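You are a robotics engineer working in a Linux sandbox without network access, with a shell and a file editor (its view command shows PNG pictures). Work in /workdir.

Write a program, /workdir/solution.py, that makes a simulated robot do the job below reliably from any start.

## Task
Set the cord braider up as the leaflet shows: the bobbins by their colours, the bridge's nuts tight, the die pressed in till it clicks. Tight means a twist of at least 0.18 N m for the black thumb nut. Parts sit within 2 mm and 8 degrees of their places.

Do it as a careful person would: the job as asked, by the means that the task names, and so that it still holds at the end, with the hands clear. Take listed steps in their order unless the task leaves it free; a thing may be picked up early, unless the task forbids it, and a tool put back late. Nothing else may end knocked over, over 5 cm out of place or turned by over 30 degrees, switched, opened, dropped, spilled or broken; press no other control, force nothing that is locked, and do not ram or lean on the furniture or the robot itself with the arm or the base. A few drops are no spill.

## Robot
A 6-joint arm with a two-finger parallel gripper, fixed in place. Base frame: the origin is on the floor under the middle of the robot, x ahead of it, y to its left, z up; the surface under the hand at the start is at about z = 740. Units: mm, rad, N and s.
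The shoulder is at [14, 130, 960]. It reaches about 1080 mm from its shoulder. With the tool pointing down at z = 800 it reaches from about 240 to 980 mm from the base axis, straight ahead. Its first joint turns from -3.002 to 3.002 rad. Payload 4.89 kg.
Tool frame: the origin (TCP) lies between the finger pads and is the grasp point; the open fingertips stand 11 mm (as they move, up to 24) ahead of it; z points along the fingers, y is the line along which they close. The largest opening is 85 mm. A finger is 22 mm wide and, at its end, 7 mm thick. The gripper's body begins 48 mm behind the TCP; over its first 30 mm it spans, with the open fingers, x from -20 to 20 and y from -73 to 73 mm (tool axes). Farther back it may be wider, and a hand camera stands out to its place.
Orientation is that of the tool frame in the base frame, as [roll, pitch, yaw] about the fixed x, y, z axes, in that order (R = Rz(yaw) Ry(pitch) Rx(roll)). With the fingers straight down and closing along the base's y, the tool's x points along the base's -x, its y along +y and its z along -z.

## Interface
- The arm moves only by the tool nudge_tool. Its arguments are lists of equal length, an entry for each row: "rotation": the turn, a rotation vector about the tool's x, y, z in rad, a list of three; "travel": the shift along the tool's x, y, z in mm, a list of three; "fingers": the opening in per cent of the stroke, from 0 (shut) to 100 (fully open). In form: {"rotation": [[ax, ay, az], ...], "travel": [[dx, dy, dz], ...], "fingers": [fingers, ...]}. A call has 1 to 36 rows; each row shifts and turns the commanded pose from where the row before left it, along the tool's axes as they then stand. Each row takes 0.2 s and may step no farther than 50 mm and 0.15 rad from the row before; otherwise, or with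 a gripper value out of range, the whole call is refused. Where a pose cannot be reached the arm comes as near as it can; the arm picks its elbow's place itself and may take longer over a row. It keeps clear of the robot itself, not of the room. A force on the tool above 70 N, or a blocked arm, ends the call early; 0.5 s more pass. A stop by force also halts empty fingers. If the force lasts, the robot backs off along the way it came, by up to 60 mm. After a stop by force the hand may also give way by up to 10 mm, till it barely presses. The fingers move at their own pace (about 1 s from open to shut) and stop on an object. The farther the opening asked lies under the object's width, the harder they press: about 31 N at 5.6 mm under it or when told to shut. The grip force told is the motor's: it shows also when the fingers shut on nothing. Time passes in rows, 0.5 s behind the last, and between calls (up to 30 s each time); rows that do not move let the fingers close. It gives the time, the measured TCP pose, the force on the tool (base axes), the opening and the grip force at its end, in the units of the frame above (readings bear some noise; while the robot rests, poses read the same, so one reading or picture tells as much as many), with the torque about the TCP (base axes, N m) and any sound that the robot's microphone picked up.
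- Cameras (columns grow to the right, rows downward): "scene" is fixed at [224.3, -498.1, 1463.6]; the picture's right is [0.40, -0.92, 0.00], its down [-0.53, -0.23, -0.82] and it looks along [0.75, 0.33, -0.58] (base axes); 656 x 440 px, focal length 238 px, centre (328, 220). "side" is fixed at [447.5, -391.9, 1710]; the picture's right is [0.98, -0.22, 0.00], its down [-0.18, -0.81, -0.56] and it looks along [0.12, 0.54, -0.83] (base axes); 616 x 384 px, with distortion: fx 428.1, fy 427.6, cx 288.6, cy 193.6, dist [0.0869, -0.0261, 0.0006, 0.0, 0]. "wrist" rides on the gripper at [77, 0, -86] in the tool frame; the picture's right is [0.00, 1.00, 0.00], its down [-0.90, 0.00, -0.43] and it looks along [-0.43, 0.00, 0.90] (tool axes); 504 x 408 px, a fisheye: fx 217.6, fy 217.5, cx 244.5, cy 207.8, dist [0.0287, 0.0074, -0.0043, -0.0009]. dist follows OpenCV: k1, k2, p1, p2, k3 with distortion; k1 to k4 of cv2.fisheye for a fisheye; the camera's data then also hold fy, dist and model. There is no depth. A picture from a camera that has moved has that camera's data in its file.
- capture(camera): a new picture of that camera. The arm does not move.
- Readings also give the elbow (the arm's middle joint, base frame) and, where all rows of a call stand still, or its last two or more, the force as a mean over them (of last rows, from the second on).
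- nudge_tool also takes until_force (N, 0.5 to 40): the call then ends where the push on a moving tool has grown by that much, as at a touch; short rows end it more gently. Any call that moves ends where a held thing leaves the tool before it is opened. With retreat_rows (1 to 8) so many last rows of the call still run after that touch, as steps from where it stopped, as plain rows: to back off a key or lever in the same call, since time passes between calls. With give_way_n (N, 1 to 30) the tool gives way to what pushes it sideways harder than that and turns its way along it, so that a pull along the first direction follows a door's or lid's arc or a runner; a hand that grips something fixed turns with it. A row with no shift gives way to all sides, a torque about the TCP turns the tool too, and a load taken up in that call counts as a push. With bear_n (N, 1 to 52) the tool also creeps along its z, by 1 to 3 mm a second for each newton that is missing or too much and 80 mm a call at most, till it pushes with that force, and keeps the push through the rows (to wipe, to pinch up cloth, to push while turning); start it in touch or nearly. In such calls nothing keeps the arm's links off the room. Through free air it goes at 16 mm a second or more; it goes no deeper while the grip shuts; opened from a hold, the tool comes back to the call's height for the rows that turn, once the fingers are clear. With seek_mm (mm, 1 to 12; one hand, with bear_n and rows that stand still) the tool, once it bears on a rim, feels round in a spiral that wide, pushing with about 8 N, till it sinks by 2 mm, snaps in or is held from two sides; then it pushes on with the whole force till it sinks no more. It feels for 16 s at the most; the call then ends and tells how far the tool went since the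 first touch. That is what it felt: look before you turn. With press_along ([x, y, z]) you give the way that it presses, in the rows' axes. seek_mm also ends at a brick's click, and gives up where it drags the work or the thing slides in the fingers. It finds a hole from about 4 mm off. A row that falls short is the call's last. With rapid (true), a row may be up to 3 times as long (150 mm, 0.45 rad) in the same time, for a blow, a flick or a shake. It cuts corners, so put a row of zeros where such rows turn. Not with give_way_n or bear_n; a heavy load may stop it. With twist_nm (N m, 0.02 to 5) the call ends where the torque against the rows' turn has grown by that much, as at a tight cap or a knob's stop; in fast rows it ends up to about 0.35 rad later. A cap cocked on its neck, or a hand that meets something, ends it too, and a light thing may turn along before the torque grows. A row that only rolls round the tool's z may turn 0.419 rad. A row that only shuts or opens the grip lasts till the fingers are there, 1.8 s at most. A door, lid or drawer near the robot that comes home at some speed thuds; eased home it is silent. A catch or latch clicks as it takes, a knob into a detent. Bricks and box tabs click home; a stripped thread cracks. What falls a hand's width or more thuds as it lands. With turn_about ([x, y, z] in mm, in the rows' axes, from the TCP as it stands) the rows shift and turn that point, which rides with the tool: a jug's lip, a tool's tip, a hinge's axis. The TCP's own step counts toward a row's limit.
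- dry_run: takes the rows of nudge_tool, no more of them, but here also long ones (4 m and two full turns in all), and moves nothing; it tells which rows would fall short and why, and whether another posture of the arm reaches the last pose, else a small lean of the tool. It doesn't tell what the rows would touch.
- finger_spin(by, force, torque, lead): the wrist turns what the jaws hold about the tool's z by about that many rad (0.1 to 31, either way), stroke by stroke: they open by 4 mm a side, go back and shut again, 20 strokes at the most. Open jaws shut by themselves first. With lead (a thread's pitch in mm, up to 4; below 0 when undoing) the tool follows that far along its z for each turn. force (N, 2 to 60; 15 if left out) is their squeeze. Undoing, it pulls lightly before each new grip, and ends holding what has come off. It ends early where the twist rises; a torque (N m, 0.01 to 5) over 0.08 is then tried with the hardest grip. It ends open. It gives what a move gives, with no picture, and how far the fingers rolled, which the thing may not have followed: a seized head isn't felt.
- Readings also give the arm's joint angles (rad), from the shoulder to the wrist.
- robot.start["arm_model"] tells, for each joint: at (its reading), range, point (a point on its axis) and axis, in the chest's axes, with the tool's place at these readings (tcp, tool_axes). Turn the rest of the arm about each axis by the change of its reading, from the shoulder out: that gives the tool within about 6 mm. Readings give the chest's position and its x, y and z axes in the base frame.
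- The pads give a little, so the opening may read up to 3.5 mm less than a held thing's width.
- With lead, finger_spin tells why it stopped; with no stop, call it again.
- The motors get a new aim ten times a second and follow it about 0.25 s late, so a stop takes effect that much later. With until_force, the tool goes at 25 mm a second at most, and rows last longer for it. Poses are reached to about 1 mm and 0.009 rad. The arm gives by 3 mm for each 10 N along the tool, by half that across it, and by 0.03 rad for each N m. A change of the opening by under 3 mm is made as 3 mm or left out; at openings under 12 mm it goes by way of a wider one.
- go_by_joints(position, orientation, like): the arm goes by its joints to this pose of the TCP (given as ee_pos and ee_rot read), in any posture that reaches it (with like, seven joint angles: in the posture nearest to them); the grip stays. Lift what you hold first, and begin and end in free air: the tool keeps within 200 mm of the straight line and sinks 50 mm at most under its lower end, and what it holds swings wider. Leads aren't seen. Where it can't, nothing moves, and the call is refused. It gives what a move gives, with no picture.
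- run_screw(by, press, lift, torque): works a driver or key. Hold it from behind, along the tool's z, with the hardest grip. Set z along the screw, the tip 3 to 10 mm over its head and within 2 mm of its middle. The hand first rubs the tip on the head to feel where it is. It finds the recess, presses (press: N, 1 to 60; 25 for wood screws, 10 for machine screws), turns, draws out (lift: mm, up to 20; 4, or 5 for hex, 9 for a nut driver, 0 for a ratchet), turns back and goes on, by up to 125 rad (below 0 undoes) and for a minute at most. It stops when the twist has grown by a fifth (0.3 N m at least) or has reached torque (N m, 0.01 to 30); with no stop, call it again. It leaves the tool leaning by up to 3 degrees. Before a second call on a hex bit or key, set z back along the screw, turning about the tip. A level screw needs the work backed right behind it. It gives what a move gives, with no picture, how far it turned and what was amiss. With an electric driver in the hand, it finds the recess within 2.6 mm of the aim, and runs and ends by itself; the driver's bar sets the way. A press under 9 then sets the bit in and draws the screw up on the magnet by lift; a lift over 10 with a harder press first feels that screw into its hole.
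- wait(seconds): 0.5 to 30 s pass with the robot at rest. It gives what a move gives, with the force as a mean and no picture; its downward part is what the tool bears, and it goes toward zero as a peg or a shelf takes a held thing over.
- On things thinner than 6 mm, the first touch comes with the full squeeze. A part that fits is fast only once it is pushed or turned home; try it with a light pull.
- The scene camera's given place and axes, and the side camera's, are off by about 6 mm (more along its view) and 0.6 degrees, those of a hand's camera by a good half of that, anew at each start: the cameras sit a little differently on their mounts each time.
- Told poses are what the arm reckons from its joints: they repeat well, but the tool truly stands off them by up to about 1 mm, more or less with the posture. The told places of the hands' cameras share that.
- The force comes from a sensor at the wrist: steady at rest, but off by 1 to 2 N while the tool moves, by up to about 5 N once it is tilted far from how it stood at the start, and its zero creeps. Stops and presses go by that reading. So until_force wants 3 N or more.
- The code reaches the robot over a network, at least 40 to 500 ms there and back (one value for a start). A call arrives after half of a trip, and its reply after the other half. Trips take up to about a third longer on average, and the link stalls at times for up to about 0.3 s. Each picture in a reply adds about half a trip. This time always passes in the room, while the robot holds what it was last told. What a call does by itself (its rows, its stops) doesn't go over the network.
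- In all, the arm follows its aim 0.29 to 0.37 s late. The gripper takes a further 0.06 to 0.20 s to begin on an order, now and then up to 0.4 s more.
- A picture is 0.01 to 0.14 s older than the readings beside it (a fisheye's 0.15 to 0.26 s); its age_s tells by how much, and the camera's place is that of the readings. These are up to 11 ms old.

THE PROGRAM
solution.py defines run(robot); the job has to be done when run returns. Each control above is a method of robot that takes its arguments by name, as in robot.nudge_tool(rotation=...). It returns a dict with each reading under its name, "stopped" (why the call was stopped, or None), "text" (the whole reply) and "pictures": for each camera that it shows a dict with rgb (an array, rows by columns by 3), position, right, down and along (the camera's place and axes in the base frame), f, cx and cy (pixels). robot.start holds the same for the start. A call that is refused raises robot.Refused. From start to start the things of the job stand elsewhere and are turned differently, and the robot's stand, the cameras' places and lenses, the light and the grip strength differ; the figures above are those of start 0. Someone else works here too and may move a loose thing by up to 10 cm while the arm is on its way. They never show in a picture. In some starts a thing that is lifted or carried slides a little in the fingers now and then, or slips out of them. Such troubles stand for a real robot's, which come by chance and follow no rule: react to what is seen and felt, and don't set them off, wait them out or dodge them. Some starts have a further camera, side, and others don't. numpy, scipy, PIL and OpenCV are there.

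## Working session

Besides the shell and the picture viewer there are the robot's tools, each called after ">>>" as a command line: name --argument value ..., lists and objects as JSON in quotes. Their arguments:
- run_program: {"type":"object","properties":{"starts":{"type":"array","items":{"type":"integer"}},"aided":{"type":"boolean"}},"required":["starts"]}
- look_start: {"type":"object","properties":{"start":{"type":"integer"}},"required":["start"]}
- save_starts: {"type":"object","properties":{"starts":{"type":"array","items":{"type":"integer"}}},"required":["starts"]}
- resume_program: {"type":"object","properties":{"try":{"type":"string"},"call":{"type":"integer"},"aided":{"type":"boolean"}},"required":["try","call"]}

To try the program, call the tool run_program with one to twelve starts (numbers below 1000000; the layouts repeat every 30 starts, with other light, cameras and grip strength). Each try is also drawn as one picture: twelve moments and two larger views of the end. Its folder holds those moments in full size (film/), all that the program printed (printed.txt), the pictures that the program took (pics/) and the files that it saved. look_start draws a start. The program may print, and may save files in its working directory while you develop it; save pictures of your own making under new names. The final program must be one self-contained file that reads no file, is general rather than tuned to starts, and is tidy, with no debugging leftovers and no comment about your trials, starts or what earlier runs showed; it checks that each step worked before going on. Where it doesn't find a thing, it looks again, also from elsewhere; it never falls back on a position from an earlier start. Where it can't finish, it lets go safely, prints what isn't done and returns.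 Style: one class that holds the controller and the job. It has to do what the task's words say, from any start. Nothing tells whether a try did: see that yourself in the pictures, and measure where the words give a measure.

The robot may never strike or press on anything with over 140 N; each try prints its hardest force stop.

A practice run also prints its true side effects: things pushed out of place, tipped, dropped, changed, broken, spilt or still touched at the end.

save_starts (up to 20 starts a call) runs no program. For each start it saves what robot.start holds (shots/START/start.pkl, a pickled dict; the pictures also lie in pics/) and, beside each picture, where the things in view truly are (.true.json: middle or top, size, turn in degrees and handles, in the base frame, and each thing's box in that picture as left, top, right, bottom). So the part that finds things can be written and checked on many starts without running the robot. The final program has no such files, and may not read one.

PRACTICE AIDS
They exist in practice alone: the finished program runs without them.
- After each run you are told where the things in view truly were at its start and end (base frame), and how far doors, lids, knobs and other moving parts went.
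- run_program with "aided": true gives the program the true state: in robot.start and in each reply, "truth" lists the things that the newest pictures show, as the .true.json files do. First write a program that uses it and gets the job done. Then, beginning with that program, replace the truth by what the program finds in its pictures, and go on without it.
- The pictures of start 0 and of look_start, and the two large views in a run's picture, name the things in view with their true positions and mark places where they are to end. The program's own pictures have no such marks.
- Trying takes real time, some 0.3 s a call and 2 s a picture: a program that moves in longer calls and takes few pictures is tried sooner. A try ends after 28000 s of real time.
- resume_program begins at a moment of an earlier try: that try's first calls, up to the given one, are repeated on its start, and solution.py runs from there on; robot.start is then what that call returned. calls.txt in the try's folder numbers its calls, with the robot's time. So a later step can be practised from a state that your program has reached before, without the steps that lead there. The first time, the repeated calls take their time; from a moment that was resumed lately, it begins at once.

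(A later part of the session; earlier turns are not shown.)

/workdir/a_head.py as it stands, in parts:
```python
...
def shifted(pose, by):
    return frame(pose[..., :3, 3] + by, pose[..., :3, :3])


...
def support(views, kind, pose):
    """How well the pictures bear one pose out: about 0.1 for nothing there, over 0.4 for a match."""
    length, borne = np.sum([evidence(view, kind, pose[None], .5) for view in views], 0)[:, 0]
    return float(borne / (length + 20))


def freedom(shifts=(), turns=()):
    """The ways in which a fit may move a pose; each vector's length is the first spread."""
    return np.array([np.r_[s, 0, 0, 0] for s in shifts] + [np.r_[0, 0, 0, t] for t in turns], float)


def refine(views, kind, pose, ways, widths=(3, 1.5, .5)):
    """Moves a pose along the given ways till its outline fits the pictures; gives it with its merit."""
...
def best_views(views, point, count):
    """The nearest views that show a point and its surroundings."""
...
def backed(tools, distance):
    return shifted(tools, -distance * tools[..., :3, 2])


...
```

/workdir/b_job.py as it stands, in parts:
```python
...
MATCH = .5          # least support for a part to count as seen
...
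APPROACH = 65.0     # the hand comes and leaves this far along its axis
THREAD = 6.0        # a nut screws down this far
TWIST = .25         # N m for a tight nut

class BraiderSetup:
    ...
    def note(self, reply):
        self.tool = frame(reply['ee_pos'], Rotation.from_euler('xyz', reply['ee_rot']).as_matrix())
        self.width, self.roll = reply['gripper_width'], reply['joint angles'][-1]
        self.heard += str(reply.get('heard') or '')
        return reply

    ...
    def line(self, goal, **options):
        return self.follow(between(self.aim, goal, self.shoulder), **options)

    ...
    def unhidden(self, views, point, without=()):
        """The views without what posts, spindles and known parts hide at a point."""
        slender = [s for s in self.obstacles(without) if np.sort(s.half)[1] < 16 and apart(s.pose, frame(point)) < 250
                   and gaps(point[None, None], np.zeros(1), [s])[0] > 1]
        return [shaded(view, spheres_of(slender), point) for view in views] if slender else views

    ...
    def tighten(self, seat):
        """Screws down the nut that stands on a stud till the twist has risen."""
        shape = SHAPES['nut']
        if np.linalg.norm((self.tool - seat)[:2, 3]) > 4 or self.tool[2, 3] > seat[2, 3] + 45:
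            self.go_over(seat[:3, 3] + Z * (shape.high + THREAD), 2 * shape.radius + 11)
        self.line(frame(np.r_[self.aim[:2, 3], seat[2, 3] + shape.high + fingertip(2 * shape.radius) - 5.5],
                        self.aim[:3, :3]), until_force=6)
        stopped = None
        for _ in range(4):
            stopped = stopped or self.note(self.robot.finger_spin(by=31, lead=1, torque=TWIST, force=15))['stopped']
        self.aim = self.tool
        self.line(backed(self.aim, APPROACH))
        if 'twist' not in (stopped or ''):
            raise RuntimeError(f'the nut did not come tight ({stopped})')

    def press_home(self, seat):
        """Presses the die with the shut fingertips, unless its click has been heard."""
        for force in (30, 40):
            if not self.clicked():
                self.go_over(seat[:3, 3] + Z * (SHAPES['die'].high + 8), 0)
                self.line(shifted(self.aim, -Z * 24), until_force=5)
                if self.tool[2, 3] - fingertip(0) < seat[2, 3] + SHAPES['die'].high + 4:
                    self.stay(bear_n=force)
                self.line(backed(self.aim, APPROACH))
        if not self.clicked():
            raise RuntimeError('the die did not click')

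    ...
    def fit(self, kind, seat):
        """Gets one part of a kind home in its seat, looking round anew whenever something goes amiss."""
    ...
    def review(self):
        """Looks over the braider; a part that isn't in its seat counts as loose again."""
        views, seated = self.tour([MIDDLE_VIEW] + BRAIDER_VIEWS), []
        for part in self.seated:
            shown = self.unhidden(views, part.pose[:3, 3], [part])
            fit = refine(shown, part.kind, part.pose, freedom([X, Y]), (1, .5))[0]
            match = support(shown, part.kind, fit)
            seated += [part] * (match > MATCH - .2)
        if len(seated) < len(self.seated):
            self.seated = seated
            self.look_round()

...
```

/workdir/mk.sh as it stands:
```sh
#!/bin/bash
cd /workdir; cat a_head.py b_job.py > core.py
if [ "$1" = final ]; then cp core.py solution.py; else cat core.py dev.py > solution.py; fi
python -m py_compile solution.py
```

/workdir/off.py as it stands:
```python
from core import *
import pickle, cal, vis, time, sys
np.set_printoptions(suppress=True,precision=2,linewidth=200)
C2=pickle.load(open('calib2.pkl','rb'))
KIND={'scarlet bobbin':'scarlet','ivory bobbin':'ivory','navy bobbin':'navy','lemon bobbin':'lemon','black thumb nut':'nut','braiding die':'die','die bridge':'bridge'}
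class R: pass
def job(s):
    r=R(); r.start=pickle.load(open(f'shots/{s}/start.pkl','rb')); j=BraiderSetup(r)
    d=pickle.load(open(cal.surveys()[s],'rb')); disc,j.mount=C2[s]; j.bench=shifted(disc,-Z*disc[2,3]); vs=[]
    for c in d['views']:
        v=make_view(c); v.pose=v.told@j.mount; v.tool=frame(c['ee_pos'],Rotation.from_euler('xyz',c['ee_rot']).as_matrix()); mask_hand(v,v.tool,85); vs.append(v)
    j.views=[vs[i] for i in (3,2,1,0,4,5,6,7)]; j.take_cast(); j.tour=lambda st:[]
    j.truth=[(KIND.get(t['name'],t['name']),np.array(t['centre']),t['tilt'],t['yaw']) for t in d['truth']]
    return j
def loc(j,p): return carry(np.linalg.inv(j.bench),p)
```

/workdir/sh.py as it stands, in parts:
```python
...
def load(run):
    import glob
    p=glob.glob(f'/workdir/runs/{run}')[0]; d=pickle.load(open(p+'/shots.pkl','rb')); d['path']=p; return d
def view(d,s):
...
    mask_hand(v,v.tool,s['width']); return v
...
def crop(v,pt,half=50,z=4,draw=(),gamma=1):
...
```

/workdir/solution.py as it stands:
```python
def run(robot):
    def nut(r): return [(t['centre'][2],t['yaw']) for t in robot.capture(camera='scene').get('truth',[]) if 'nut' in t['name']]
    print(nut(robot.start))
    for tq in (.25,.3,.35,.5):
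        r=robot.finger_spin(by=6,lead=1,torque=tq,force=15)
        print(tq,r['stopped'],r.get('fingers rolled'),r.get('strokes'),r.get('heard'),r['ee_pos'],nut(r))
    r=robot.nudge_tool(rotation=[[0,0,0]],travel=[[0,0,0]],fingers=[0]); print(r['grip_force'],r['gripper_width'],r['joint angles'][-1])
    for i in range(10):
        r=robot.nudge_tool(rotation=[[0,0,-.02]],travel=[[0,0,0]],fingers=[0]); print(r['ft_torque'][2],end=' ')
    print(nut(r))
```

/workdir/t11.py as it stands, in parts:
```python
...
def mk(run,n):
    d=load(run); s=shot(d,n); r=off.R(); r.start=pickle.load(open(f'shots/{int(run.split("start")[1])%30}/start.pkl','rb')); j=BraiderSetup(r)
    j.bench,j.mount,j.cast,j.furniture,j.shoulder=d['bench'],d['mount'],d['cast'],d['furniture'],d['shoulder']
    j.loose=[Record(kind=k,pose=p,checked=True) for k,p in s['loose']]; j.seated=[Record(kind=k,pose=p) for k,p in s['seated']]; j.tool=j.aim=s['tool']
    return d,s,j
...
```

```bash
cd /workdir
python - <<'EOF'
s=open('b_job.py').read()
s=s.replace("TWIST = .25         # N m for a tight nut","TWISTS = (.3,) * 4 + (.22,) * 3     # N m asked of a nut, call by call; less once the pads seem to slip")
old=s[s.index("        stopped = None\n        for _ in range(4):"):s.index("    def press_home")]
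new='''        stops = []
        for twist in TWISTS:
            stops.append(self.note(self.robot.finger_spin(by=31, lead=1, torque=twist, force=15))['stopped'] or '')
            tight = sum('twist' in stop for stop in stops[-2:]) == 2
            if tight or stops[-1] and 'twist' not in stops[-1]:
                break
        self.aim = self.tool
        self.line(backed(self.aim, APPROACH))
        if not tight:
            raise RuntimeError(f'the nut did not come tight ({stops[-1]})')

'''
s=s.replace(old,new)
s=s.replace('"""Screws down the nut that stands on a stud till the twist has risen."""','"""Screws down the nut that stands on a stud till the twist has risen twice in a row."""')
open('b_job.py','w').write(s)
EOF
./mk.sh; cat sh.py t11.py | head -60
```

```text
from core import *
import pickle, vis, sys
np.set_printoptions(suppress=True,precision=2,linewidth=200)
KIND={'scarlet bobbin':'scarlet','ivory bobbin':'ivory','navy bobbin':'navy','lemon bobbin':'lemon','black thumb nut':'nut','braiding die':'die','die bridge':'bridge'}
def load(run):
    import glob
    p=glob.glob(f'/workdir/runs/{run}')[0]; d=pickle.load(open(p+'/shots.pkl','rb')); d['path']=p; return d
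def view(d,s):
    rgb=s['rgb'] if 'rgb' in s else cv2.imread(f"{d['path']}/s{s['n']}.png")[...,::-1]
    f,fy,cx,cy,dist=s['lens']; v=Record(rgb=rgb.astype(np.float32),told=s['told'],pose=s['told']@d['mount'],f=f,fy=fy,cx=cx,cy=cy,fisheye=True,dist=dist,layers={},tool=s['tool'],cast=d['cast'])
    mask_hand(v,v.tool,s['width']); return v
def shot(d,n): return min(d['shots'],key=lambda s:abs(s['n']-n))
def truth(s,kind,near):
    c=[t for t in s['truth'] or [] if KIND.get(t['name'])==kind]
    return min(c,key=lambda t:np.linalg.norm(np.array(t['centre'])-near)) if c else None
def crop(v,pt,half=50,z=4,draw=(),gamma=1):
    c=project(v,np.asarray(pt,float)[None])[0]; x,y=int(c[0]),int(c[1]); im=np.pad(v.rgb,((300,300),(300,300),(0,0)))[y-half+300:y+half+300,x-half+300:x+half+300]
    im=(255*(np.clip(im,0,255)/255)**gamma).astype(np.uint8); im=vis.up(im,z)
    for kind,pose,col in draw:
        eye=carry(np.linalg.inv(pose),v.pose[:3,3])[None]; si,no,le,sil=outline(SHAPES[kind],eye); px=lens(v,si[0]@pose[:3,:3].T@v.pose[:3,:3])
        for p,l in zip(px,le[0]):
            if l>0: cv2.circle(im,(int((p[0]-x+half+.5)*z),int((p[1]-y+half+.5)*z)),1,col,-1)
    return im
from sh import *
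import off
def mk(run,n):
    d=load(run); s=shot(d,n); r=off.R(); r.start=pickle.load(open(f'shots/{int(run.split("start")[1])%30}/start.pkl','rb')); j=BraiderSetup(r)
    j.bench,j.mount,j.cast,j.furniture,j.shoulder=d['bench'],d['mount'],d['cast'],d['furniture'],d['shoulder']
    j.loose=[Record(kind=k,pose=p,checked=True) for k,p in s['loose']]; j.seated=[Record(kind=k,pose=p) for k,p in s['seated']]; j.tool=j.aim=s['tool']
    return d,s,j
if __name__=='__main__':
  for n,pos in ((110,(1040.7,364.7,803.2)),(165,(1028.7,356.5,815.8)),(192,(1028.7,358.5,844.3)),(218,(1031.9,359.9,830.6)),(245,(1028.1,352.1,834.7)),(272,(1041.9,378.1,822.3)),(300,None)):
    d,s,j=mk('020_start28',n)
    for p in (s['tool'][:3,3],pos):
        if p is None: continue
        t=frame(p,s['tool'][:3,:3]); a=posture(t[None],j.shoulder); sol=j.obstacles()
        g=np.array([[gaps(a.centres[:,i:i+1],a.radii[i:i+1],[q],200)[0] for q in sol] for i in range(len(a.radii))])
        i,k=np.unravel_index(g.argmin(),g.shape)
        print(n,'spare',a.spare,'min',g.min().round(1),'sphere',i,carry(np.linalg.inv(j.bench),a.centres[0,i]),'solid',k,j.on_bench(sol[k].pose), 'end',carry(np.linalg.inv(j.bench),a.centres[0,8]),'elbow',carry(np.linalg.inv(j.bench),a.centres[0,-1]))
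```

```bash
cd /workdir && cat > t16.py <<'EOF'
from t11 import *
import glob
for p in sorted(glob.glob('runs/026_*')):
    run=p.split('/')[1]; d=load(run); d,s,j=mk(run,d['shots'][-1]['n'])
    views=[view(d,q) for q in d['shots'][-3:]]; o=''
    for part in j.seated[6:]:
        shown=j.unhidden(views,part.pose[:3,3],[part])
        f=refine(shown,part.kind,part.pose,freedom([X,Y,2*Z]),(2,1,.5))[0]
        g=refine(shown,part.kind,shifted(part.pose,-5*Z),freedom([X,Y,2*Z]),(2,1,.5))[0]
        o+=f' {part.kind[:3]}{(f-part.pose)[:3,3].round(1)}{support(shown,part.kind,f):.2f}/{(g-part.pose)[2,3]:.1f}'
    print(run,o)
EOF
OMP_NUM_THREADS=1 python t16.py
```

```text
026_start32  lem[ 0.9 -0.3 -1.6]0.74/-1.5 lem[ 0.2 -0.5 -0.1]0.80/-0.2 bri[ 2.2 -0.9 -3.4]0.62/-3.4 nut[-0.4 -1.  -1.3]0.55/-1.2 nut[ 1.5 -0.2 -1.2]0.63/-1.2 die[ 0.4 -0.4 -1.5]0.82/-1.5
026_start35  lem[ 0.2  0.4 -1.1]0.70/-1.2 lem[-0.  -0.6 -0.3]0.74/-0.3 bri[-0.9  3.7 -3.8]0.58/-3.8 nut[ 0.7  0.3 -1.1]0.60/-1.4 nut[ 0.1  0.4 -1.3]0.58/-1.3 die[ 0.8 -0.2 -1.7]0.78/-1.7
026_start39  lem[ 1.1  0.3 -2.3]0.71/-2.5 lem[-0.3  0.2  0.5]0.76/0.5 bri[ 2.2  2.5 -3.8]0.59/-3.8 nut[ 0.5  0.  -0.7]0.53/-0.6 nut[ 0.3 -0.2 -0.4]0.62/-0.4 die[ 0.  -0.7 -0.8]0.78/-0.7
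026_start45  lem[ 0.8  0.5 -1.2]0.74/-1.3 lem[ 0.4  0.2 -0.5]0.79/-0.5 bri[ 1.   1.4 -2.1]0.61/-2.1 nut[ 1.1  1.  -1.7]0.58/-1.7 nut[ 0.9  0.9 -0.5]0.60/-0.5 die[ 1.1  0.1 -1.6]0.82/-1.6
026_start46  lem[ 0.8 -0.1 -3.3]0.69/-3.3 lem[-0.2 -0.  -0.6]0.77/-0.6 bri[ 2.2  2.5 -4.7]0.58/-3.1 nut[ 0.4 -0.3 -1. ]0.58/-0.9 nut[-0.4 -0.1 -0.8]0.60/-0.9 die[-0.  -0.3 -1.9]0.79/-1.9
026_start49  lem[ 0.8  0.1 -1.5]0.72/-1.4 lem[ 0.3 -0.   0.7]0.76/0.7 bri[ 1.3  2.1 -3.1]0.59/-3.2 nut[ 0.5 -0.  -0.5]0.55/0.2 nut[ 0.2 -0.5  0.1]0.62/0.1 die[-0.1  0.1 -1.1]0.81/-1.0
026_start53  lem[ 0.3 -0.4 -0.8]0.71/-0.9 lem[-0.5 -0.3  1. ]0.79/1.0 bri[ 2.5  2.7 -4.4]0.58/-4.3 nut[ 0.9 -0.6 -1.6]0.54/-1.7 nut[ 0.5  0.2 -0.9]0.60/-0.9 die[ 0.3  0.1 -1. ]0.82/-1.1
026_start58  lem[ 0.4  0.4 -1.3]0.75/-1.2 lem[ 0.1 -0.3 -0.7]0.82/-0.7 bri[ 3.1  3.5 -4.6]0.64/-4.5 nut[ 0.9 -0.2 -1.5]0.60/-1.4 nut[ 0.6  0.7 -1.5]0.64/-1.4 die[ 0.9  0.3 -1.8]0.80/-1.7
```

```bash
cd /workdir && python - <<'EOF'
s=open('b_job.py').read()
old=s[s.index("            fit = refine(shown, part.kind, part.pose, freedom([X, Y]), (1, .5))[0]"):s.index("        if len(seated) < len(self.seated):")]
new='''            fit = refine(shown, part.kind, part.pose, freedom([X, Y] + [2 * Z] * (part.kind == 'nut')), (2, 1, .5))[0]
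            if support(shown, part.kind, fit) > MATCH - .2 and fit[2, 3] < part.pose[2, 3] + THREAD / 2:
                seated.append(part)
'''
s=s.replace(old,new)
open('b_job.py','w').write(s)
EOF
sed -i 's/^DROPS=.*/DROPS=.25/' dev.py; ./mk.sh
```

```text
(no output)
```

>>> run_program --starts '[31,33,36,37,40,41]' --aided true

```text
start 31: the program ran to its end; ended at 1976 s after 996 calls; force stops 0; side effects: none; picture: runs/028_start31/film.png
truly, at the start (base frame, mm): scarlet bobbin middle [252.0, 707.0, 776.0], turned -45.0 degrees; ivory bobbin middle [64.0, 642.0, 768.0], turned -87.0 degrees; navy bobbin middle [291.0, 912.0, 755.0], turned 28.0 degrees; lemon bobbin middle [334.0, 728.0, 771.0], turned -150.0 degrees; ivory bobbin middle [343.0, 799.0, 776.0], turned -45.0 degrees; scarlet bobbin middle [225.0, 857.0, 768.0], turned -16.0 degrees; lemon bobbin middle [223.0, 759.0, 776.0], turned -24.0 degrees; navy bobbin middle [178.0, 586.0, 768.0], turned -174.0 degrees; die bridge middle [559.0, 462.0, 762.0], turned 43.0 degrees; black thumb nut middle [364.0, 316.0, 747.0], turned 161.0 degrees; black thumb nut middle [579.0, 367.0, 751.0], turned 111.0 degrees; braiding die middle [682.0, 421.0, 749.0], turned 43.0 degrees
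truly, at the end (base frame, mm): scarlet bobbin middle [487.0, 568.0, 820.0], turned -83.0 degrees; ivory bobbin middle [488.0, 625.0, 820.0], turned -115.0 degrees; navy bobbin middle [448.0, 528.0, 820.0], turned -131.0 degrees; lemon bobbin middle [391.0, 528.0, 820.0], turned -146.0 degrees; ivory bobbin middle [351.0, 624.0, 820.0], turned -45.0 degrees; scarlet bobbin middle [351.0, 568.0, 820.0], turned -20.0 degrees; lemon bobbin middle [391.0, 665.0, 820.0], turned -23.0 degrees; navy bobbin middle [448.0, 664.0, 820.0], turned -169.0 degrees; die bridge middle [419.0, 596.0, 894.0], turned -45.0 degrees; black thumb nut middle [504.0, 511.0, 905.0], turned 116.0 degrees; black thumb nut middle [334.0, 681.0, 905.0], turned -1.0 degrees; braiding die middle [823.0, 424.0, 751.0], turned -23.0 degrees; drive gear middle [791.0, 352.0, 786.0], turned -45.0 degrees; pinion spindle middle [684.0, 324.0, 775.0], turned -45.0 degrees; pinion spindle middle [723.0, 285.0, 775.0], turned -45.0 degrees; bridge board middle [577.0, 442.0, 749.0], turned -47.0 degrees
Trying again: injected scarlet
Trying again: injected nut
Trying again: the nut part is not in the fingers
Trying again: injected die
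Trying again: the hand has no room at the die part
Trying again: the hand has no room at the die part
Trying again: the hand has no room at the die part
Trying again: the hand has no room at the die part
Trying again: the hand has no room at the die part
Trying again: the hand has no room at the die part
Trying again: the hand has no room at the die part
Trying again: the hand has no room at the die part
Trying again: the hand has no room at the die part
Trying again: the hand has no room at the die part
Trying again: the hand has no room at the die part
Trying again: the hand has no room at the die part
Trying again: the hand has no room at the die part
Trying again: the hand has no room at the die part
Trying again: the hand has no room at the die part
Stopped: the die part could not be fitted. Not fitted: die.
calls 996 time 1976.3

start 33: the program ran to its end; ended at 1229 s after 683 calls; force stops 0; side effects: none; picture: runs/028_start33/film.png
truly, at the start (base frame, mm): scarlet bobbin middle [316.0, 715.0, 768.0], turned -66.0 degrees; ivory bobbin middle [133.0, 664.0, 768.0], turned 67.0 degrees; navy bobbin middle [365.0, 894.0, 776.0], turned 110.0 degrees; lemon bobbin middle [329.0, 800.0, 776.0], turned -45.0 degrees; ivory bobbin middle [406.0, 813.0, 771.0], turned -90.0 degrees; scarlet bobbin middle [183.0, 823.0, 768.0], turned -81.0 degrees; lemon bobbin middle [238.0, 799.0, 776.0], turned -45.0 degrees; navy bobbin middle [245.0, 642.0, 755.0], turned -163.0 degrees; die bridge middle [591.0, 495.0, 762.0], turned 45.0 degrees; black thumb nut middle [388.0, 355.0, 747.0], turned -139.0 degrees; black thumb nut middle [595.0, 334.0, 747.0], turned 66.0 degrees; braiding die middle [668.0, 448.0, 750.0], turned -6.0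 degrees; bridge board middle [610.0, 476.0, 749.0], turned -45.0 degrees; brass bush middle [642.0, 281.0, 754.0], turned -45.0 degrees; pinion spindle middle [720.0, 359.0, 775.0], turned -45.0 degrees
truly, at the end (base frame, mm): scarlet bobbin middle [523.0, 603.0, 820.0], turned -38.0 degrees; ivory bobbin middle [386.0, 660.0, 820.0], turned 67.0 degrees; navy bobbin middle [483.0, 563.0, 820.0], turned 108.0 degrees; lemon bobbin middle [426.0, 699.0, 820.0], turned -75.0 degrees; ivory bobbin middle [523.0, 660.0, 820.0], turned -85.0 degrees; scarlet bobbin middle [386.0, 603.0, 820.0], turned -87.0 degrees; lemon bobbin middle [426.0, 563.0, 820.0], turned -45.0 degrees; navy bobbin middle [483.0, 699.0, 820.0], turned -170.0 degrees; die bridge middle [610.0, 546.0, 746.0], turned 37.0 degrees; black thumb nut middle [388.0, 355.0, 747.0], turned -139.0 degrees; black thumb nut middle [595.0, 334.0, 747.0], turned 66.0 degrees; braiding die middle [676.0, 436.0, 750.0], turned 6.0 degrees; bridge board middle [617.0, 465.0, 749.0], turned -50.0 degrees; pinion spindle middle [720.0, 359.0, 775.0], turned -45.0 degrees; brass bush middle [642.0, 281.0, 754.0], turned -45.0 degrees; pinion spindle middle [759.0, 320.0, 775.0], turned -45.0 degrees
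Trying again: injected scarlet
Trying again: injected navy
Trying again: injected bridge
Trying again: the hand has no room at the bridge part
Trying again: the hand has no room at the bridge part
Trying again: the hand has no room at the bridge part
Trying again: the hand has no room at the bridge part
Trying again: the hand has no room at the bridge part
Trying again: the hand has no room at the bridge part
Trying again: the hand has no room at the bridge part
Stopped: the bridge part could not be fitted. Not fitted: bridge, nut, nut, die.
calls 683 time 1228.9

start 36: the program ran to its end; ended at 1743 s after 961 calls; force stops 0; side effects: none; picture: runs/028_start36/film.png
truly, at the start (base frame, mm): scarlet bobbin middle [584.0, 344.0, 768.0], turned -139.0 degrees; ivory bobbin middle [632.0, 555.0, 768.0], turned -3.0 degrees; navy bobbin middle [810.0, 551.0, 768.0], turned -150.0 degrees; lemon bobbin middle [790.0, 440.0, 776.0], turned -96.0 degrees; ivory bobbin middle [836.0, 385.0, 768.0], turned -84.0 degrees; scarlet bobbin middle [713.0, 550.0, 768.0], turned 168.0 degrees; lemon bobbin middle [702.0, 490.0, 776.0], turned 100.0 degrees; navy bobbin middle [631.0, 385.0, 771.0], turned -142.0 degrees; die bridge middle [619.0, 37.0, 762.0], turned 5.0 degrees; black thumb nut middle [562.0, -17.0, 755.0], turned -37.0 degrees; black thumb nut middle [632.0, -46.0, 751.0], turned 40.0 degrees; braiding die middle [703.0, -60.0, 751.0], turned 7.0 degrees
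truly, at the end (base frame, mm): scarlet bobbin middle [650.0, 254.0, 820.0], turned -140.0 degrees; ivory bobbin middle [786.0, 196.0, 820.0], turned -13.0 degrees; navy bobbin middle [786.0, 253.0, 820.0], turned -150.0 degrees; lemon bobbin middle [746.0, 293.0, 820.0], turned -91.0 degrees; ivory bobbin middle [690.0, 293.0, 820.0], turned -79.0 degrees; scarlet bobbin middle [746.0, 157.0, 820.0], turned 17.0 degrees; lemon bobbin middle [650.0, 197.0, 820.0], turned 75.0 degrees; navy bobbin middle [689.0, 157.0, 820.0], turned -95.0 degrees; die bridge middle [718.0, 226.0, 894.0], turned 90.0 degrees; black thumb nut middle [718.0, 105.0, 905.0], turned -75.0 degrees; black thumb nut middle [403.0, 210.0, 747.0], turned -32.0 degrees; braiding die middle [703.0, -60.0, 751.0], turned 7.0 degrees; bridge board middle [621.0, 10.0, 749.0], turned -85.0 degrees; brass bush middle [603.0, -155.0, 754.0], turned -90.0 degrees; bobbin board middle [715.0, 465.0, 751.0], turned -90.0 degrees
Trying again: the nut part is not in the fingers
Trying again: the nut part is not in the fingers
Trying again: there is no spot for the nut part
Trying again: there is no spot for the nut part
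Trying again: there is no spot for the nut part
Trying again: there is no spot for the nut part
Trying again: there is no spot for the nut part
Trying again: there is no spot for the nut part
Trying again: there is no spot for the nut part
Trying again: there is no spot for the nut part
Trying again: there is no spot for the nut part
Trying again: there is no spot for the nut part
Trying again: there is no spot for the nut part
Trying again: there is no spot for the nut part
Trying again: there is no spot for the nut part
Trying again: there is no spot for the nut part
Trying again: there is no spot for the nut part
Stopped: the nut part could not be fitted. Not fitted: nut, die.
calls 961 time 1743.0

start 37: the program ran to its end; ended at 3157 s after 1471 calls; force stops 0; side effects: none; picture: runs/028_start37/film.png
truly, at the start (base frame, mm): scarlet bobbin middle [287.0, 675.0, 776.0], turned 76.0 degrees; ivory bobbin middle [116.0, 609.0, 768.0], turned 97.0 degrees; navy bobbin middle [324.0, 832.0, 768.0], turned -166.0 degrees; lemon bobbin middle [378.0, 639.0, 770.0], turned -158.0 degrees; ivory bobbin middle [441.0, 699.0, 770.0], turned 36.0 degrees; scarlet bobbin middle [266.0, 776.0, 768.0], turned 115.0 degrees; lemon bobbin middle [203.0, 719.0, 768.0], turned -70.0 degrees; navy bobbin middle [164.0, 518.0, 768.0], turned 67.0 degrees; die bridge middle [626.0, 389.0, 762.0], turned 45.0 degrees; black thumb nut middle [586.0, 265.0, 755.0], turned 30.0 degrees; black thumb nut middle [662.0, 349.0, 755.0], turned -17.0 degrees; braiding die middle [726.0, 357.0, 749.0], turned 130.0 degrees
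truly, at the end (base frame, mm): scarlet bobbin middle [422.0, 497.0, 820.0], turned 71.0 degrees; ivory bobbin middle [422.0, 554.0, 820.0], turned 81.0 degrees; navy bobbin middle [518.0, 594.0, 820.0], turned -171.0 degrees; lemon bobbin middle [462.0, 457.0, 820.0], turned -8.0 degrees; ivory bobbin middle [559.0, 553.0, 820.0], turned 24.0 degrees; scarlet bobbin middle [559.0, 497.0, 820.0], turned -89.0 degrees; lemon bobbin middle [461.0, 594.0, 820.0], turned -28.0 degrees; navy bobbin middle [518.0, 457.0, 820.0], turned 65.0 degrees; die bridge middle [491.0, 526.0, 894.0], turned 135.0 degrees; black thumb nut middle [575.0, 441.0, 905.0], turned -7.0 degrees; black thumb nut middle [587.0, 379.0, 755.0], turned -115.0 degrees; braiding die middle [726.0, 357.0, 749.0], turned 130.0 degrees; drive gear middle [861.0, 281.0, 786.0], turned -45.0 degrees; pinion spindle middle [755.0, 253.0, 775.0], turned -45.0 degrees; pinion spindle middle [794.0, 214.0, 775.0], turned -45.0 degrees; spindle board middle [792.0, 212.0, 762.0], turned -45.0 degrees
Trying again: injected scarlet
Trying again: the ivory part is not in the fingers
Trying again: injected nut
Trying again: there is no spot for the nut part
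Trying again: there is no spot for the nut part
Trying again: there is no spot for the nut part
Trying again: there is no spot for the nut part
Trying again: there is no spot for the nut part
Trying again: there is no spot for the nut part
Trying again: there is no spot for the nut part
Trying again: there is no spot for the nut part
Trying again: there is no spot for the nut part
Trying again: the nut part is not where it was
Trying again: the hand has no room at the nut part
Trying again: there is no spot for the nut part
Trying again: the nut part is not where it was
Trying again: there is no spot for the nut part
Trying again: the nut part is not where it was
Trying again: there is no spot for the nut part
Trying again: the hand has no room at the nut part
Trying again: the hand has no room at the nut part
Trying again: there is no spot for the nut part
Trying again: there is no spot for the nut part
Trying again: there is no spot for the nut part
Trying again: there is no spot for the nut part
Trying again: the nut part is not where it was
Trying again: the nut part is not where it was
Trying again: the nut part is not where it was
Trying again: the hand has no room at the nut part
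Stopped: the nut part could not be fitted. Not fitted: nut, die.
calls 1471 time 3156.6

start 40: the program ran to its end; ended at 1209 s after 683 calls; force stops 0; side effects: none; picture: runs/028_start40/film.png
truly, at the start (base frame, mm): scarlet bobbin middle [662.0, 346.0, 776.0], turned 21.0 degrees; ivory bobbin middle [483.0, 357.0, 768.0], turned 40.0 degrees; navy bobbin middle [814.0, 462.0, 772.0], turned 44.0 degrees; lemon bobbin middle [755.0, 276.0, 768.0], turned -99.0 degrees; ivory bobbin middle [835.0, 281.0, 768.0], turned 132.0 degrees; scarlet bobbin middle [763.0, 419.0, 776.0], turned -88.0 degrees; lemon bobbin middle [711.0, 402.0, 776.0], turned -69.0 degrees; navy bobbin middle [556.0, 366.0, 768.0], turned 136.0 degrees; die bridge middle [663.0, -75.0, 762.0], turned 3.0 degrees; black thumb nut middle [520.0, -147.0, 751.0], turned -77.0 degrees; black thumb nut middle [616.0, -145.0, 755.0], turned 31.0 degrees; braiding die middle [845.0, -181.0, 749.0], turned 143.0 degrees; bridge board middle [664.0, -102.0, 749.0], turned -87.0 degrees
truly, at the end (base frame, mm): scarlet bobbin middle [649.0, 154.0, 820.0], turned 25.0 degrees; ivory bobbin middle [786.0, 97.0, 820.0], turned 43.0 degrees; navy bobbin middle [690.0, 57.0, 820.0], turned -15.0 degrees; lemon bobbin middle [746.0, 194.0, 820.0], turned -89.0 degrees; ivory bobbin middle [690.0, 194.0, 820.0], turned 133.0 degrees; scarlet bobbin middle [746.0, 57.0, 820.0], turned -84.0 degrees; lemon bobbin middle [650.0, 97.0, 820.0], turned -80.0 degrees; navy bobbin middle [787.0, 154.0, 820.0], turned 116.0 degrees; die bridge middle [766.0, -60.0, 744.0], turned 23.0 degrees; black thumb nut middle [525.0, -160.0, 747.0], turned -154.0 degrees; black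 thumb nut middle [646.0, -237.0, 755.0], turned 29.0 degrees; braiding die middle [846.0, -181.0, 749.0], turned 149.0 degrees; bobbin board middle [731.0, 386.0, 751.0], turned -88.0 degrees; braider leaflet middle [990.0, 126.0, 873.0], turned -90.0 degrees; bridge board middle [696.0, -195.0, 749.0], turned -90.0 degrees
Trying again: injected scarlet
Trying again: injected bridge
Stopped: the bridge part could not be fitted. Not fitted: bridge, nut, nut, die.
calls 683 time 1208.9

start 41: the program ran to its end; ended at 1487 s after 613 calls; force stops 0; side effects: none; picture: runs/028_start41/film.png
truly, at the start (base frame, mm): scarlet bobbin middle [274.0, 712.0, 776.0], turned 122.0 degrees; ivory bobbin middle [144.0, 563.0, 768.0], turned 84.0 degrees; navy bobbin middle [380.0, 933.0, 768.0], turned -51.0 degrees; lemon bobbin middle [345.0, 809.0, 776.0], turned -163.0 degrees; ivory bobbin middle [435.0, 771.0, 770.0], turned -155.0 degrees; scarlet bobbin middle [279.0, 860.0, 768.0], turned 47.0 degrees; lemon bobbin middle [226.0, 819.0, 768.0], turned -29.0 degrees; navy bobbin middle [189.0, 614.0, 768.0], turned -144.0 degrees; die bridge middle [636.0, 457.0, 762.0], turned 46.0 degrees; black thumb nut middle [418.0, 319.0, 747.0], turned 54.0 degrees; black thumb nut middle [641.0, 357.0, 755.0], turned 65.0 degrees; braiding die middle [716.0, 458.0, 760.0], turned -44.0 degrees
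truly, at the end (base frame, mm): scarlet bobbin middle [558.0, 567.0, 820.0], turned 104.0 degrees; ivory bobbin middle [422.0, 624.0, 820.0], turned 100.0 degrees; navy bobbin middle [519.0, 528.0, 820.0], turned -145.0 degrees; lemon bobbin middle [461.0, 528.0, 820.0], turned 86.0 degrees; ivory bobbin middle [558.0, 625.0, 820.0], turned -140.0 degrees; scarlet bobbin middle [422.0, 567.0, 820.0], turned 42.0 degrees; lemon bobbin middle [461.0, 664.0, 820.0], turned 6.0 degrees; navy bobbin middle [518.0, 665.0, 820.0], turned -149.0 degrees; die bridge middle [490.0, 596.0, 894.0], turned 135.0 degrees; black thumb nut middle [405.0, 681.0, 905.0], turned 16.0 degrees; black thumb nut middle [575.0, 511.0, 905.0], turned 50.0 degrees; braiding die middle [490.0, 596.0, 900.0], turned -44.0 degrees; bobbin board middle [318.0, 768.0, 751.0], turned -45.0 degrees; braider leaflet middle [652.0, 815.0, 873.0], turned -46.0 degrees; bridge board middle [656.0, 438.0, 749.0], turned -44.0 degrees
Trying again: injected scarlet
Trying again: injected ivory
Trying again: injected navy
Trying again: injected lemon
Trying again: injected nut
The braider is set up.
calls 613 time 1487.1
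```

```bash
cd /workdir; L() { grep -v '     \. ' runs/$1/log.txt | grep -v -E '^      \{' ; }; L 028_start36 | awk '/>> fit \(nut/{c++} c>=2' | head -70 | cut -c1-230
```

```text
[272 614s]  >> fit (nut, [  0. 120. 905.]T0)
[282 628s]   inspect -> None {kind=nut pose=[-234.1  -33.8  747.7]T177}ERR[-0.17 -0.09  0.66] T177/180  cpu2
[282 628s]   plan_grasp -> {pose=[-234.1  -33.8  747.7]T177 tool=[-229.3  -34.2  767.3]T168 lift=50 width=26 tilt=inf seats=False} ERR[-0.17 -0.09  0.66] T177/180  cpu0
[286 638s]      sees nut True 0.69 [-0.41 -0.11 -0.09] ERR[-0.58 -0.2   0.58] T177/180
[290 644s]   pick RAISED the nut part is not in the fingers 
[291 646s]   recover -> None   cpu0
[310 671s]    take_stock -> None N=12
[310 671s]   look_round -> None   cpu4
[319 691s]   inspect -> None {kind=nut pose=[-313.   -11.1  747.5]T178}ERR[-0.01 -0.22  0.52] T178/180  cpu2
[319 691s]   plan_grasp -> {pose=[-313.   -11.1  747.5]T178 tool=[-308.8  -14.5  767.1]T167 lift=50 width=26 tilt=inf seats=False} ERR[-0.01 -0.22  0.52] T178/180  cpu0
[323 700s]      sees nut True 0.67 [-0.48 -0.32 -0.03] ERR[-0.48 -0.55  0.49] T178/180
[327 707s]   pick -> None   cpu0
[327 707s]   >> set_down (90)
[329 708s]    check_grip -> False ERR[-0.08 -0.56 -0.84] T178/180  cpu0
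[329 708s]   set_down RAISED there is no spot for the nut part 
[330 710s]    >> set_down (0)
[332 712s]     check_grip -> False ERR[ 0.12 -0.66 -0.84] T178/180  cpu0
[332 712s]    set_down RAISED there is no spot for the nut part 
[335 719s]   recover -> None   cpu0
[354 746s]    take_stock -> None N=12
[354 746s]   look_round -> None   cpu2
[363 764s]   inspect -> None {kind=nut pose=[-313.8  -11.3  747.6]T179}ERR[ 0.21 -0.44  0.63] T179/180  cpu2
[363 764s]   plan_grasp -> {pose=[-313.8  -11.3  747.6]T179 tool=[-308.6  -12.5  767.2]T166 lift=50 width=26 tilt=inf seats=False} ERR[ 0.21 -0.44  0.63] T179/180  cpu0
[367 773s]      sees nut True 0.68 [-0.31 -0.37 -0.04] ERR[-0.1  -0.81  0.59] T179/180
[371 780s]   pick -> None   cpu0
[371 780s]   >> set_down (90)
[373 781s]    check_grip -> False ERR[-0.17 -0.22  0.2 ] T179/180  cpu0
[373 781s]   set_down RAISED there is no spot for the nut part 
[374 784s]    >> set_down (0)
[376 785s]     check_grip -> False ERR[ 0.03  0.08 -0.8 ] T179/180  cpu0
[376 785s]    set_down RAISED there is no spot for the nut part 
[379 792s]   recover -> None   cpu0
[398 817s]    take_stock -> None N=12
[398 817s]   look_round -> None   cpu2
[407 835s]   inspect -> None {kind=nut pose=[-314.2  -11.7  747.6]T179}ERR[-0.2   0.15  0.56] T179/180  cpu2
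[407 835s]   plan_grasp -> {pose=[-314.2  -11.7  747.6]T179 tool=[-308.9  -13.   767.1]T166 lift=50 width=26 tilt=inf seats=False} ERR[-0.2   0.15  0.56] T179/180  cpu0
[411 844s]      sees nut True 0.69 [-0.   -0.18  0.01] ERR[-0.2  -0.04  0.56] T179/180
[416 852s]   pick -> None   cpu0
[416 852s]   >> set_down (90)
[418 854s]    check_grip -> False ERR[-0.65  0.49 -0.7 ] T179/180  cpu0
[418 854s]   set_down RAISED there is no spot for the nut part 
[419 856s]    >> set_down (0)
[421 857s]     check_grip -> False ERR[-0.65 -0.81 -0.  ] T179/180  cpu0
[421 857s]    set_down RAISED there is no spot for the nut part 
[424 864s]   recover -> None   cpu0
[443 891s]    take_stock -> None N=12
[443 891s]   look_round -> None   cpu4
[452 911s]   inspect -> None {kind=nut pose=[-313.6  -11.4  747.5]T179}ERR[-0.65 -0.58  0.52] T179/180  cpu2
[452 911s]   plan_grasp -> {pose=[-313.6  -11.4  747.5]T179 tool=[-308.3  -12.7  767. ]T166 lift=50 width=26 tilt=inf seats=False} ERR[-0.65 -0.58  0.52] T179/180  cpu0
[456 920s]      sees nut True 0.69 [-0.12 -0.34 -0.01] ERR[-0.77 -0.92  0.51] T179/180
[461 928s]   pick -> None   cpu0
[461 928s]   >> set_down (90)
[463 930s]    check_grip -> False ERR[ 0.14 -0.06 -0.11] T179/180  cpu0
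[463 930s]   set_down RAISED there is no spot for the nut part 
[464 932s]    >> set_down (0)
[466 933s]     check_grip -> False ERR[ 0.24 -0.16 -0.11] T179/180  cpu0
[466 933s]    set_down RAISED there is no spot for the nut part 
[469 940s]   recover -> None   cpu0
[488 966s]    take_stock -> None N=12
[488 966s]   look_round -> None   cpu2
[497 985s]   inspect -> None {kind=nut pose=[-313.9  -12.   747.6]T178}ERR[ 0.11 -0.17  0.61] T178/180  cpu2
[497 985s]   plan_grasp -> {pose=[-313.9  -12.   747.6]T178 tool=[-309.3  -14.4  767.2]T167 lift=50 width=26 tilt=inf seats=False} ERR[ 0.11 -0.17  0.61] T178/180  cpu0
[501 994s]      sees nut True 0.68 [-0.05 -0.25  0.01] ERR[ 0.06 -0.42  0.62] T178/180
[506 1002s]   pick -> None   cpu0
[506 1002s]   >> set_down (90)
[508 1004s]    check_grip -> False ERR[-0.02  0.49 -0.16] T178/180  cpu0
[508 1004s]   set_down RAISED there is no spot for the nut part 
[509 1006s]    >> set_down (0)
[511 1007s]     check_grip -> False ERR[ 0.08  0.39 -0.26] T178/180  cpu0
[511 1007s]    set_down RAISED there is no spot for the nut part 
```

```bash
cd /workdir && L() { grep -v '     \. ' runs/$1/log.txt | grep -v -E '^      \{' | grep -v -E 'take_stock|look_round|recover'; }; L 028_start37 | awk '/INJECT drop nut/{c++} c>=1' | head -48 | cut -c1-200; echo; L 028_start31 | awk '/INJECT drop die/{c++} c>=1' | head -14 | cut -c1-200
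```

```text
[368 780s]    INJECT drop nut row 6 of 9 [  -0.4 -185.   949.9]T180
[369 783s]   hover RAISED injected nut 
[397 834s]   inspect -> None {kind=nut pose=[ -40.  -176.6  755.8]T180}ERR[0.21 0.73 0.83] T180/180  cpu3
[397 834s]   plan_grasp -> {pose=[ -40.  -176.6  755.8]T180 tool=[ -45.2 -179.3  775.2]T165 lift=50 width=26 tilt=inf seats=False} ERR[0.21 0.73 0.83] T180/180  cpu0
[401 845s]      sees nut True 0.56 [0.23 0.16 0.18] ERR[0.44 0.89 1.01] T180/180
[406 856s]   pick -> None   cpu0
[406 856s]   >> set_down (90)
[408 857s]    check_grip -> False ERR[0.76 0.6  0.99] T180/180  cpu0
[408 857s]   set_down RAISED there is no spot for the nut part 
[409 860s]    >> set_down (0)
[411 862s]     check_grip -> False ERR[0.76 0.8  0.49] T180/180  cpu0
[411 862s]    set_down RAISED there is no spot for the nut part 
[442 920s]   inspect -> None {kind=nut pose=[ -40.  -176.3  755.9]T179}ERR[ 1.01 -0.09  0.87] T179/180  cpu3
[442 920s]   plan_grasp -> {pose=[ -40.  -176.3  755.9]T179 tool=[ -45.7 -177.7  775.3]T165 lift=50 width=26 tilt=inf seats=False} ERR[ 1.01 -0.09  0.87] T179/180  cpu0
[446 932s]      sees nut True 0.54 [0.35 0.26 0.32] ERR[1.36 0.17 1.19] T179/180
[451 942s]   pick -> None   cpu0
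[451 942s]   >> set_down (90)
[453 944s]    check_grip -> False ERR[ 0.86 -0.11  0.32] T179/180  cpu0
[453 944s]   set_down RAISED there is no spot for the nut part 
[454 946s]    >> set_down (0)
[456 948s]     check_grip -> False ERR[1.15 0.69 1.12] T179/180  cpu0
[456 948s]    set_down RAISED there is no spot for the nut part 
[487 1009s]   inspect -> None {kind=nut pose=[ -39.1 -175.8  755.9]T179}ERR[0.29 0.87 0.92] T179/180  cpu3
[487 1009s]   plan_grasp -> {pose=[ -39.1 -175.8  755.9]T179 tool=[ -44.7 -178.2  775.2]T164 lift=50 width=26 tilt=inf seats=False} ERR[0.29 0.87 0.92] T179/180  cpu0
[491 1018s]      sees nut True 0.56 [-0.    0.21  0.16] ERR[0.28 1.08 1.07] T179/180
[496 1029s]   pick -> None   cpu0
[496 1029s]   >> set_down (90)
[498 1030s]    check_grip -> False ERR[0.67 0.12 1.17] T179/180  cpu0
[498 1030s]   set_down RAISED there is no spot for the nut part 
[499 1033s]    >> set_down (0)
[501 1035s]     check_grip -> False ERR[ 1.27 -0.08  1.87] T179/180  cpu0
[501 1035s]    set_down RAISED there is no spot for the nut part 
[538 1114s]   inspect -> None {kind=nut pose=[ -38.8 -175.6  756.1]T179}ERR[0.37 0.29 1.06] T179/180  cpu2
[538 1114s]   plan_grasp -> {pose=[ -38.8 -175.6  756.1]T179 tool=[ -43.6 -179.4  775.3]T164 lift=50 width=26 tilt=inf seats=False} ERR[0.37 0.29 1.06] T179/180  cpu0
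[542 1124s]      sees nut True 0.57 [0.21 0.07 0.08] ERR[0.58 0.36 1.14] T179/180
[546 1133s]   pick -> None   cpu0
[546 1133s]   >> set_down (90)
[548 1135s]    check_grip -> False ERR[1.17 0.13 0.95] T179/180  cpu0
[548 1135s]   set_down RAISED there is no spot for the nut part 
[549 1138s]    >> set_down (0)
[551 1139s]     check_grip -> False ERR[ 0.37 -0.07  1.05] T179/180  cpu0
[551 1139s]    set_down RAISED there is no spot for the nut part 
[582 1200s]   inspect -> None {kind=nut pose=[ -38.8 -174.7  755.8]T179}ERR[ 0.75 -0.06  0.85] T179/180  cpu3
[582 1200s]   plan_grasp -> {pose=[ -38.8 -174.7  755.8]T179 tool=[ -44.3 -173.8  775.3]T166 lift=50 width=26 tilt=inf seats=False} ERR[ 0.75 -0.06  0.85] T179/180  cpu0
[586 1209s]      sees nut True 0.52 [ 0.27 -0.01  0.17] ERR[ 1.02 -0.06  1.01] T179/180
[591 1219s]   pick -> None   cpu0
[591 1219s]   >> set_down (90)
[593 1220s]    check_grip -> False ERR[1.16 0.07 0.71] T179/180  cpu0

[499 1184s]    INJECT drop die row 5 of 17 [  61.9 -308.6  990. ]T180
[500 1188s]   hover RAISED injected die 
[534 1237s]   inspect -> None {kind=die pose=[ 162.9 -413.   753.9]T62}ERR[ 2.52 -5.08  2.89] T62/90  cpu2
[534 1237s]   plan_grasp -> None   cpu1
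[534 1237s]   >> make_way ({kind=die pose=[ 162.9 -413.   753.9]T62})
[534 1237s]    plan_push -> None   cpu0
[534 1237s]   make_way RAISED the hand has no room at the die part 
[567 1289s]   inspect -> None {kind=die pose=[ 163.6 -409.1  751.1]T88}ERR[ 0.26 -1.85  0.11] T88/90  cpu2
[567 1289s]   plan_grasp -> None   cpu0
[567 1289s]   >> make_way ({kind=die pose=[ 163.6 -409.1  751.1]T88})
[567 1289s]    plan_push -> None   cpu0
[567 1289s]   make_way RAISED the hand has no room at the die part 
[600 1341s]   inspect -> None {kind=die pose=[ 163.  -412.9  752.9]T61}ERR[ 2.49 -4.97  1.92] T61/90  cpu3
[600 1341s]   plan_grasp -> None   cpu1
```

```bash
cd /workdir && L() { grep -v '     \. ' runs/$1/log.txt | grep -v -E 'take_stock|look_round|recover' | grep -v -E '^      \{kind=(nut|die)'; }; L 028_start33 | awk '/INJECT drop bridge/{c++} c>=1' | head -30 | cut -c1-200; echo; L 028_start40 | awk '/INJECT drop bridge/{c++} c>=1' | head -30 | cut -c1-200
```

```text
[328 585s]    INJECT drop bridge row 7 of 23 [   3.4 -164.8  990. ]T167
[329 591s]   hover RAISED injected bridge 
      {kind=bridge pose=[  -1.6 -149.   744. ]T0} 0.00 ERR[ 0.28 -0.95 -3.  ] T0/0  cpu4
[354 628s]   plan_grasp -> None   cpu0
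[354 628s]   >> make_way ({kind=bridge pose=[  -1.6 -149.   744. ]T0})
[354 628s]    plan_grasp -> None   cpu0
[354 628s]    plan_push -> ([-151.7 -151.4  769.1]T173, [-129.1 -151.1  769.1]T173)   cpu2
      {kind=bridge pose=[  12.5 -149.3  744. ]T0} 0.00 ERR[ 0.41 -0.24 -3.  ] T0/0  cpu4
[386 685s]   make_way -> None   cpu6
[386 685s]   plan_grasp -> None   cpu0
[386 685s]   >> make_way ({kind=bridge pose=[  12.5 -149.3  744. ]T0})
[386 685s]    plan_grasp -> None   cpu0
[386 685s]    plan_push -> ([-138.8 -139.4  769.3]T171, [-113.7 -150.5  769.3]T171)   cpu1
      {kind=bridge pose=[  31.3 -153.   753. ]T39} 0.00 ERR[-0.66 -1.59  6.04] T39/9 
[411 732s]   make_way -> None   cpu5
[411 732s]   plan_grasp -> None   cpu0
[411 732s]   >> make_way ({kind=bridge pose=[  31.3 -153.   753. ]T39})
[411 732s]    plan_grasp -> None   cpu0
[411 732s]    plan_push -> ([ -34.8 -177.5  777.5]T134, [ -53.8 -165.   777.5]T134)   cpu1
      {kind=bridge pose=[  31.5 -153.5  754.7]T39} 0.00 ERR[-0.11 -1.78  7.69] T39/9 
[438 780s]   make_way -> None   cpu5
[438 780s]   plan_grasp -> None   cpu0
[438 780s]   >> make_way ({kind=bridge pose=[  31.5 -153.5  754.7]T39})
[438 780s]    plan_grasp -> None   cpu0
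[438 780s]    plan_push -> ([ 144.4 -128.   783.1]T171, [ 136.  -146.9  783.1]T171)   cpu1
      {kind=bridge pose=[  31.8 -153.6  753.8]T39} 0.00 ERR[ 0.13 -1.61  6.78] T39/9 
[464 828s]   make_way -> None   cpu5
[464 828s]   plan_grasp -> None   cpu0
[464 828s]   >> make_way ({kind=bridge pose=[  31.8 -153.6  753.8]T39})
[464 828s]    plan_grasp -> None   cpu0

[255 431s]    INJECT drop bridge row 6 of 20 [ -44.8 -169.3  950. ]T173
[256 436s]   hover RAISED injected bridge 
      {kind=bridge pose=[ -48.  -155.4  744. ]T0} 0.00 ERR[ 0.27  0.74 -3.  ] T0/171 
[275 461s]   plan_grasp -> None   cpu0
[275 461s]   >> make_way ({kind=bridge pose=[ -48.  -155.4  744. ]T0})
[275 461s]    plan_grasp -> None   cpu0
[275 461s]    plan_push -> ([-152.8 -131.9  768.7]T169, [-152.4 -152.6  768.7]T169)   cpu1
      {kind=bridge pose=[ -47.7 -164.1  744. ]T0} 0.00 ERR[ 0.6   0.12 -2.  ] T0/179 
[301 512s]   make_way -> None   cpu5
[301 512s]   plan_grasp -> None   cpu0
[301 512s]   >> make_way ({kind=bridge pose=[ -47.7 -164.1  744. ]T0})
[301 512s]    plan_grasp -> None   cpu0
[301 512s]    plan_push -> ([-201.3 -161.7  768.6]T168, [-179.7 -167.9  768.6]T168)   cpu1
      {kind=bridge pose=[ -36.4 -165.   744. ]T0} 0.00 ERR[ 0.94  0.21 -2.  ] T0/179 
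[327 557s]   make_way -> None   cpu5
[327 557s]   plan_grasp -> None   cpu0
[327 557s]   >> make_way ({kind=bridge pose=[ -36.4 -165.   744. ]T0})
[327 557s]    plan_grasp -> None   cpu0
[327 557s]    plan_push -> ([-182.3 -168.1  768.9]T164, [-151.5 -161.6  768.9]T164)   cpu1
      {kind=bridge pose=[ -10.1 -161.1  744. ]T0} 0.00 ERR[ 1.15  1.13 -2.  ] T0/179 
[352 607s]   make_way -> None   cpu6
[352 607s]   plan_grasp -> None   cpu0
[352 607s]   >> make_way ({kind=bridge pose=[ -10.1 -161.1  744. ]T0})
[352 607s]    plan_grasp -> None   cpu0
[352 607s]    plan_push -> ([-158.3 -164.6  767.7]T160, [-134.  -159.   767.7]T160)   cpu1
      {kind=bridge pose=[  12.  -160.2  744. ]T0} 0.00 ERR[ 1.25  1.03 -2.  ] T0/179 
[377 654s]   make_way -> None   cpu5
[377 654s]   plan_grasp -> None   cpu0
[377 654s]   >> make_way ({kind=bridge pose=[  12.  -160.2  744. ]T0})
[377 654s]    plan_grasp -> None   cpu0
```

```bash
cd /workdir && cat > t17.py <<'EOF'
from t11 import *
ims=[]
for run,n in (('028_start33',350),('028_start40',271),('028_start31',530)):
    d=load(run); c=[s for s in d['shots'] if n-22<s['n']<=n+4]
    kind='die' if '31' in run else 'bridge'
    s2=[s for s in d['shots'] if s['n']>n+4][0]; pt=[p for k,p in s2['loose'] if k==kind][0][:3,3]
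    vs=best_views([view(d,s) for s in c],pt,2)
    ims.append(np.hstack([crop(v,pt,130,2) for v in vs]))
cv2.imwrite('v/x.png',np.vstack(ims)[...,::-1])
EOF
OMP_NUM_THREADS=1 python t17.py
```

```text
Traceback (most recent call last):
  File "/workdir/t17.py", line 6, in <module>
    s2=[s for s in d['shots'] if s['n']>n+4][0]; pt=[p for k,p in s2['loose'] if k==kind][0][:3,3]
                                                    ~~~~~~~~~~~~~~~~~~~~~~~~~~~~~~~~~~~~~^^^
IndexError: list index out of range
```

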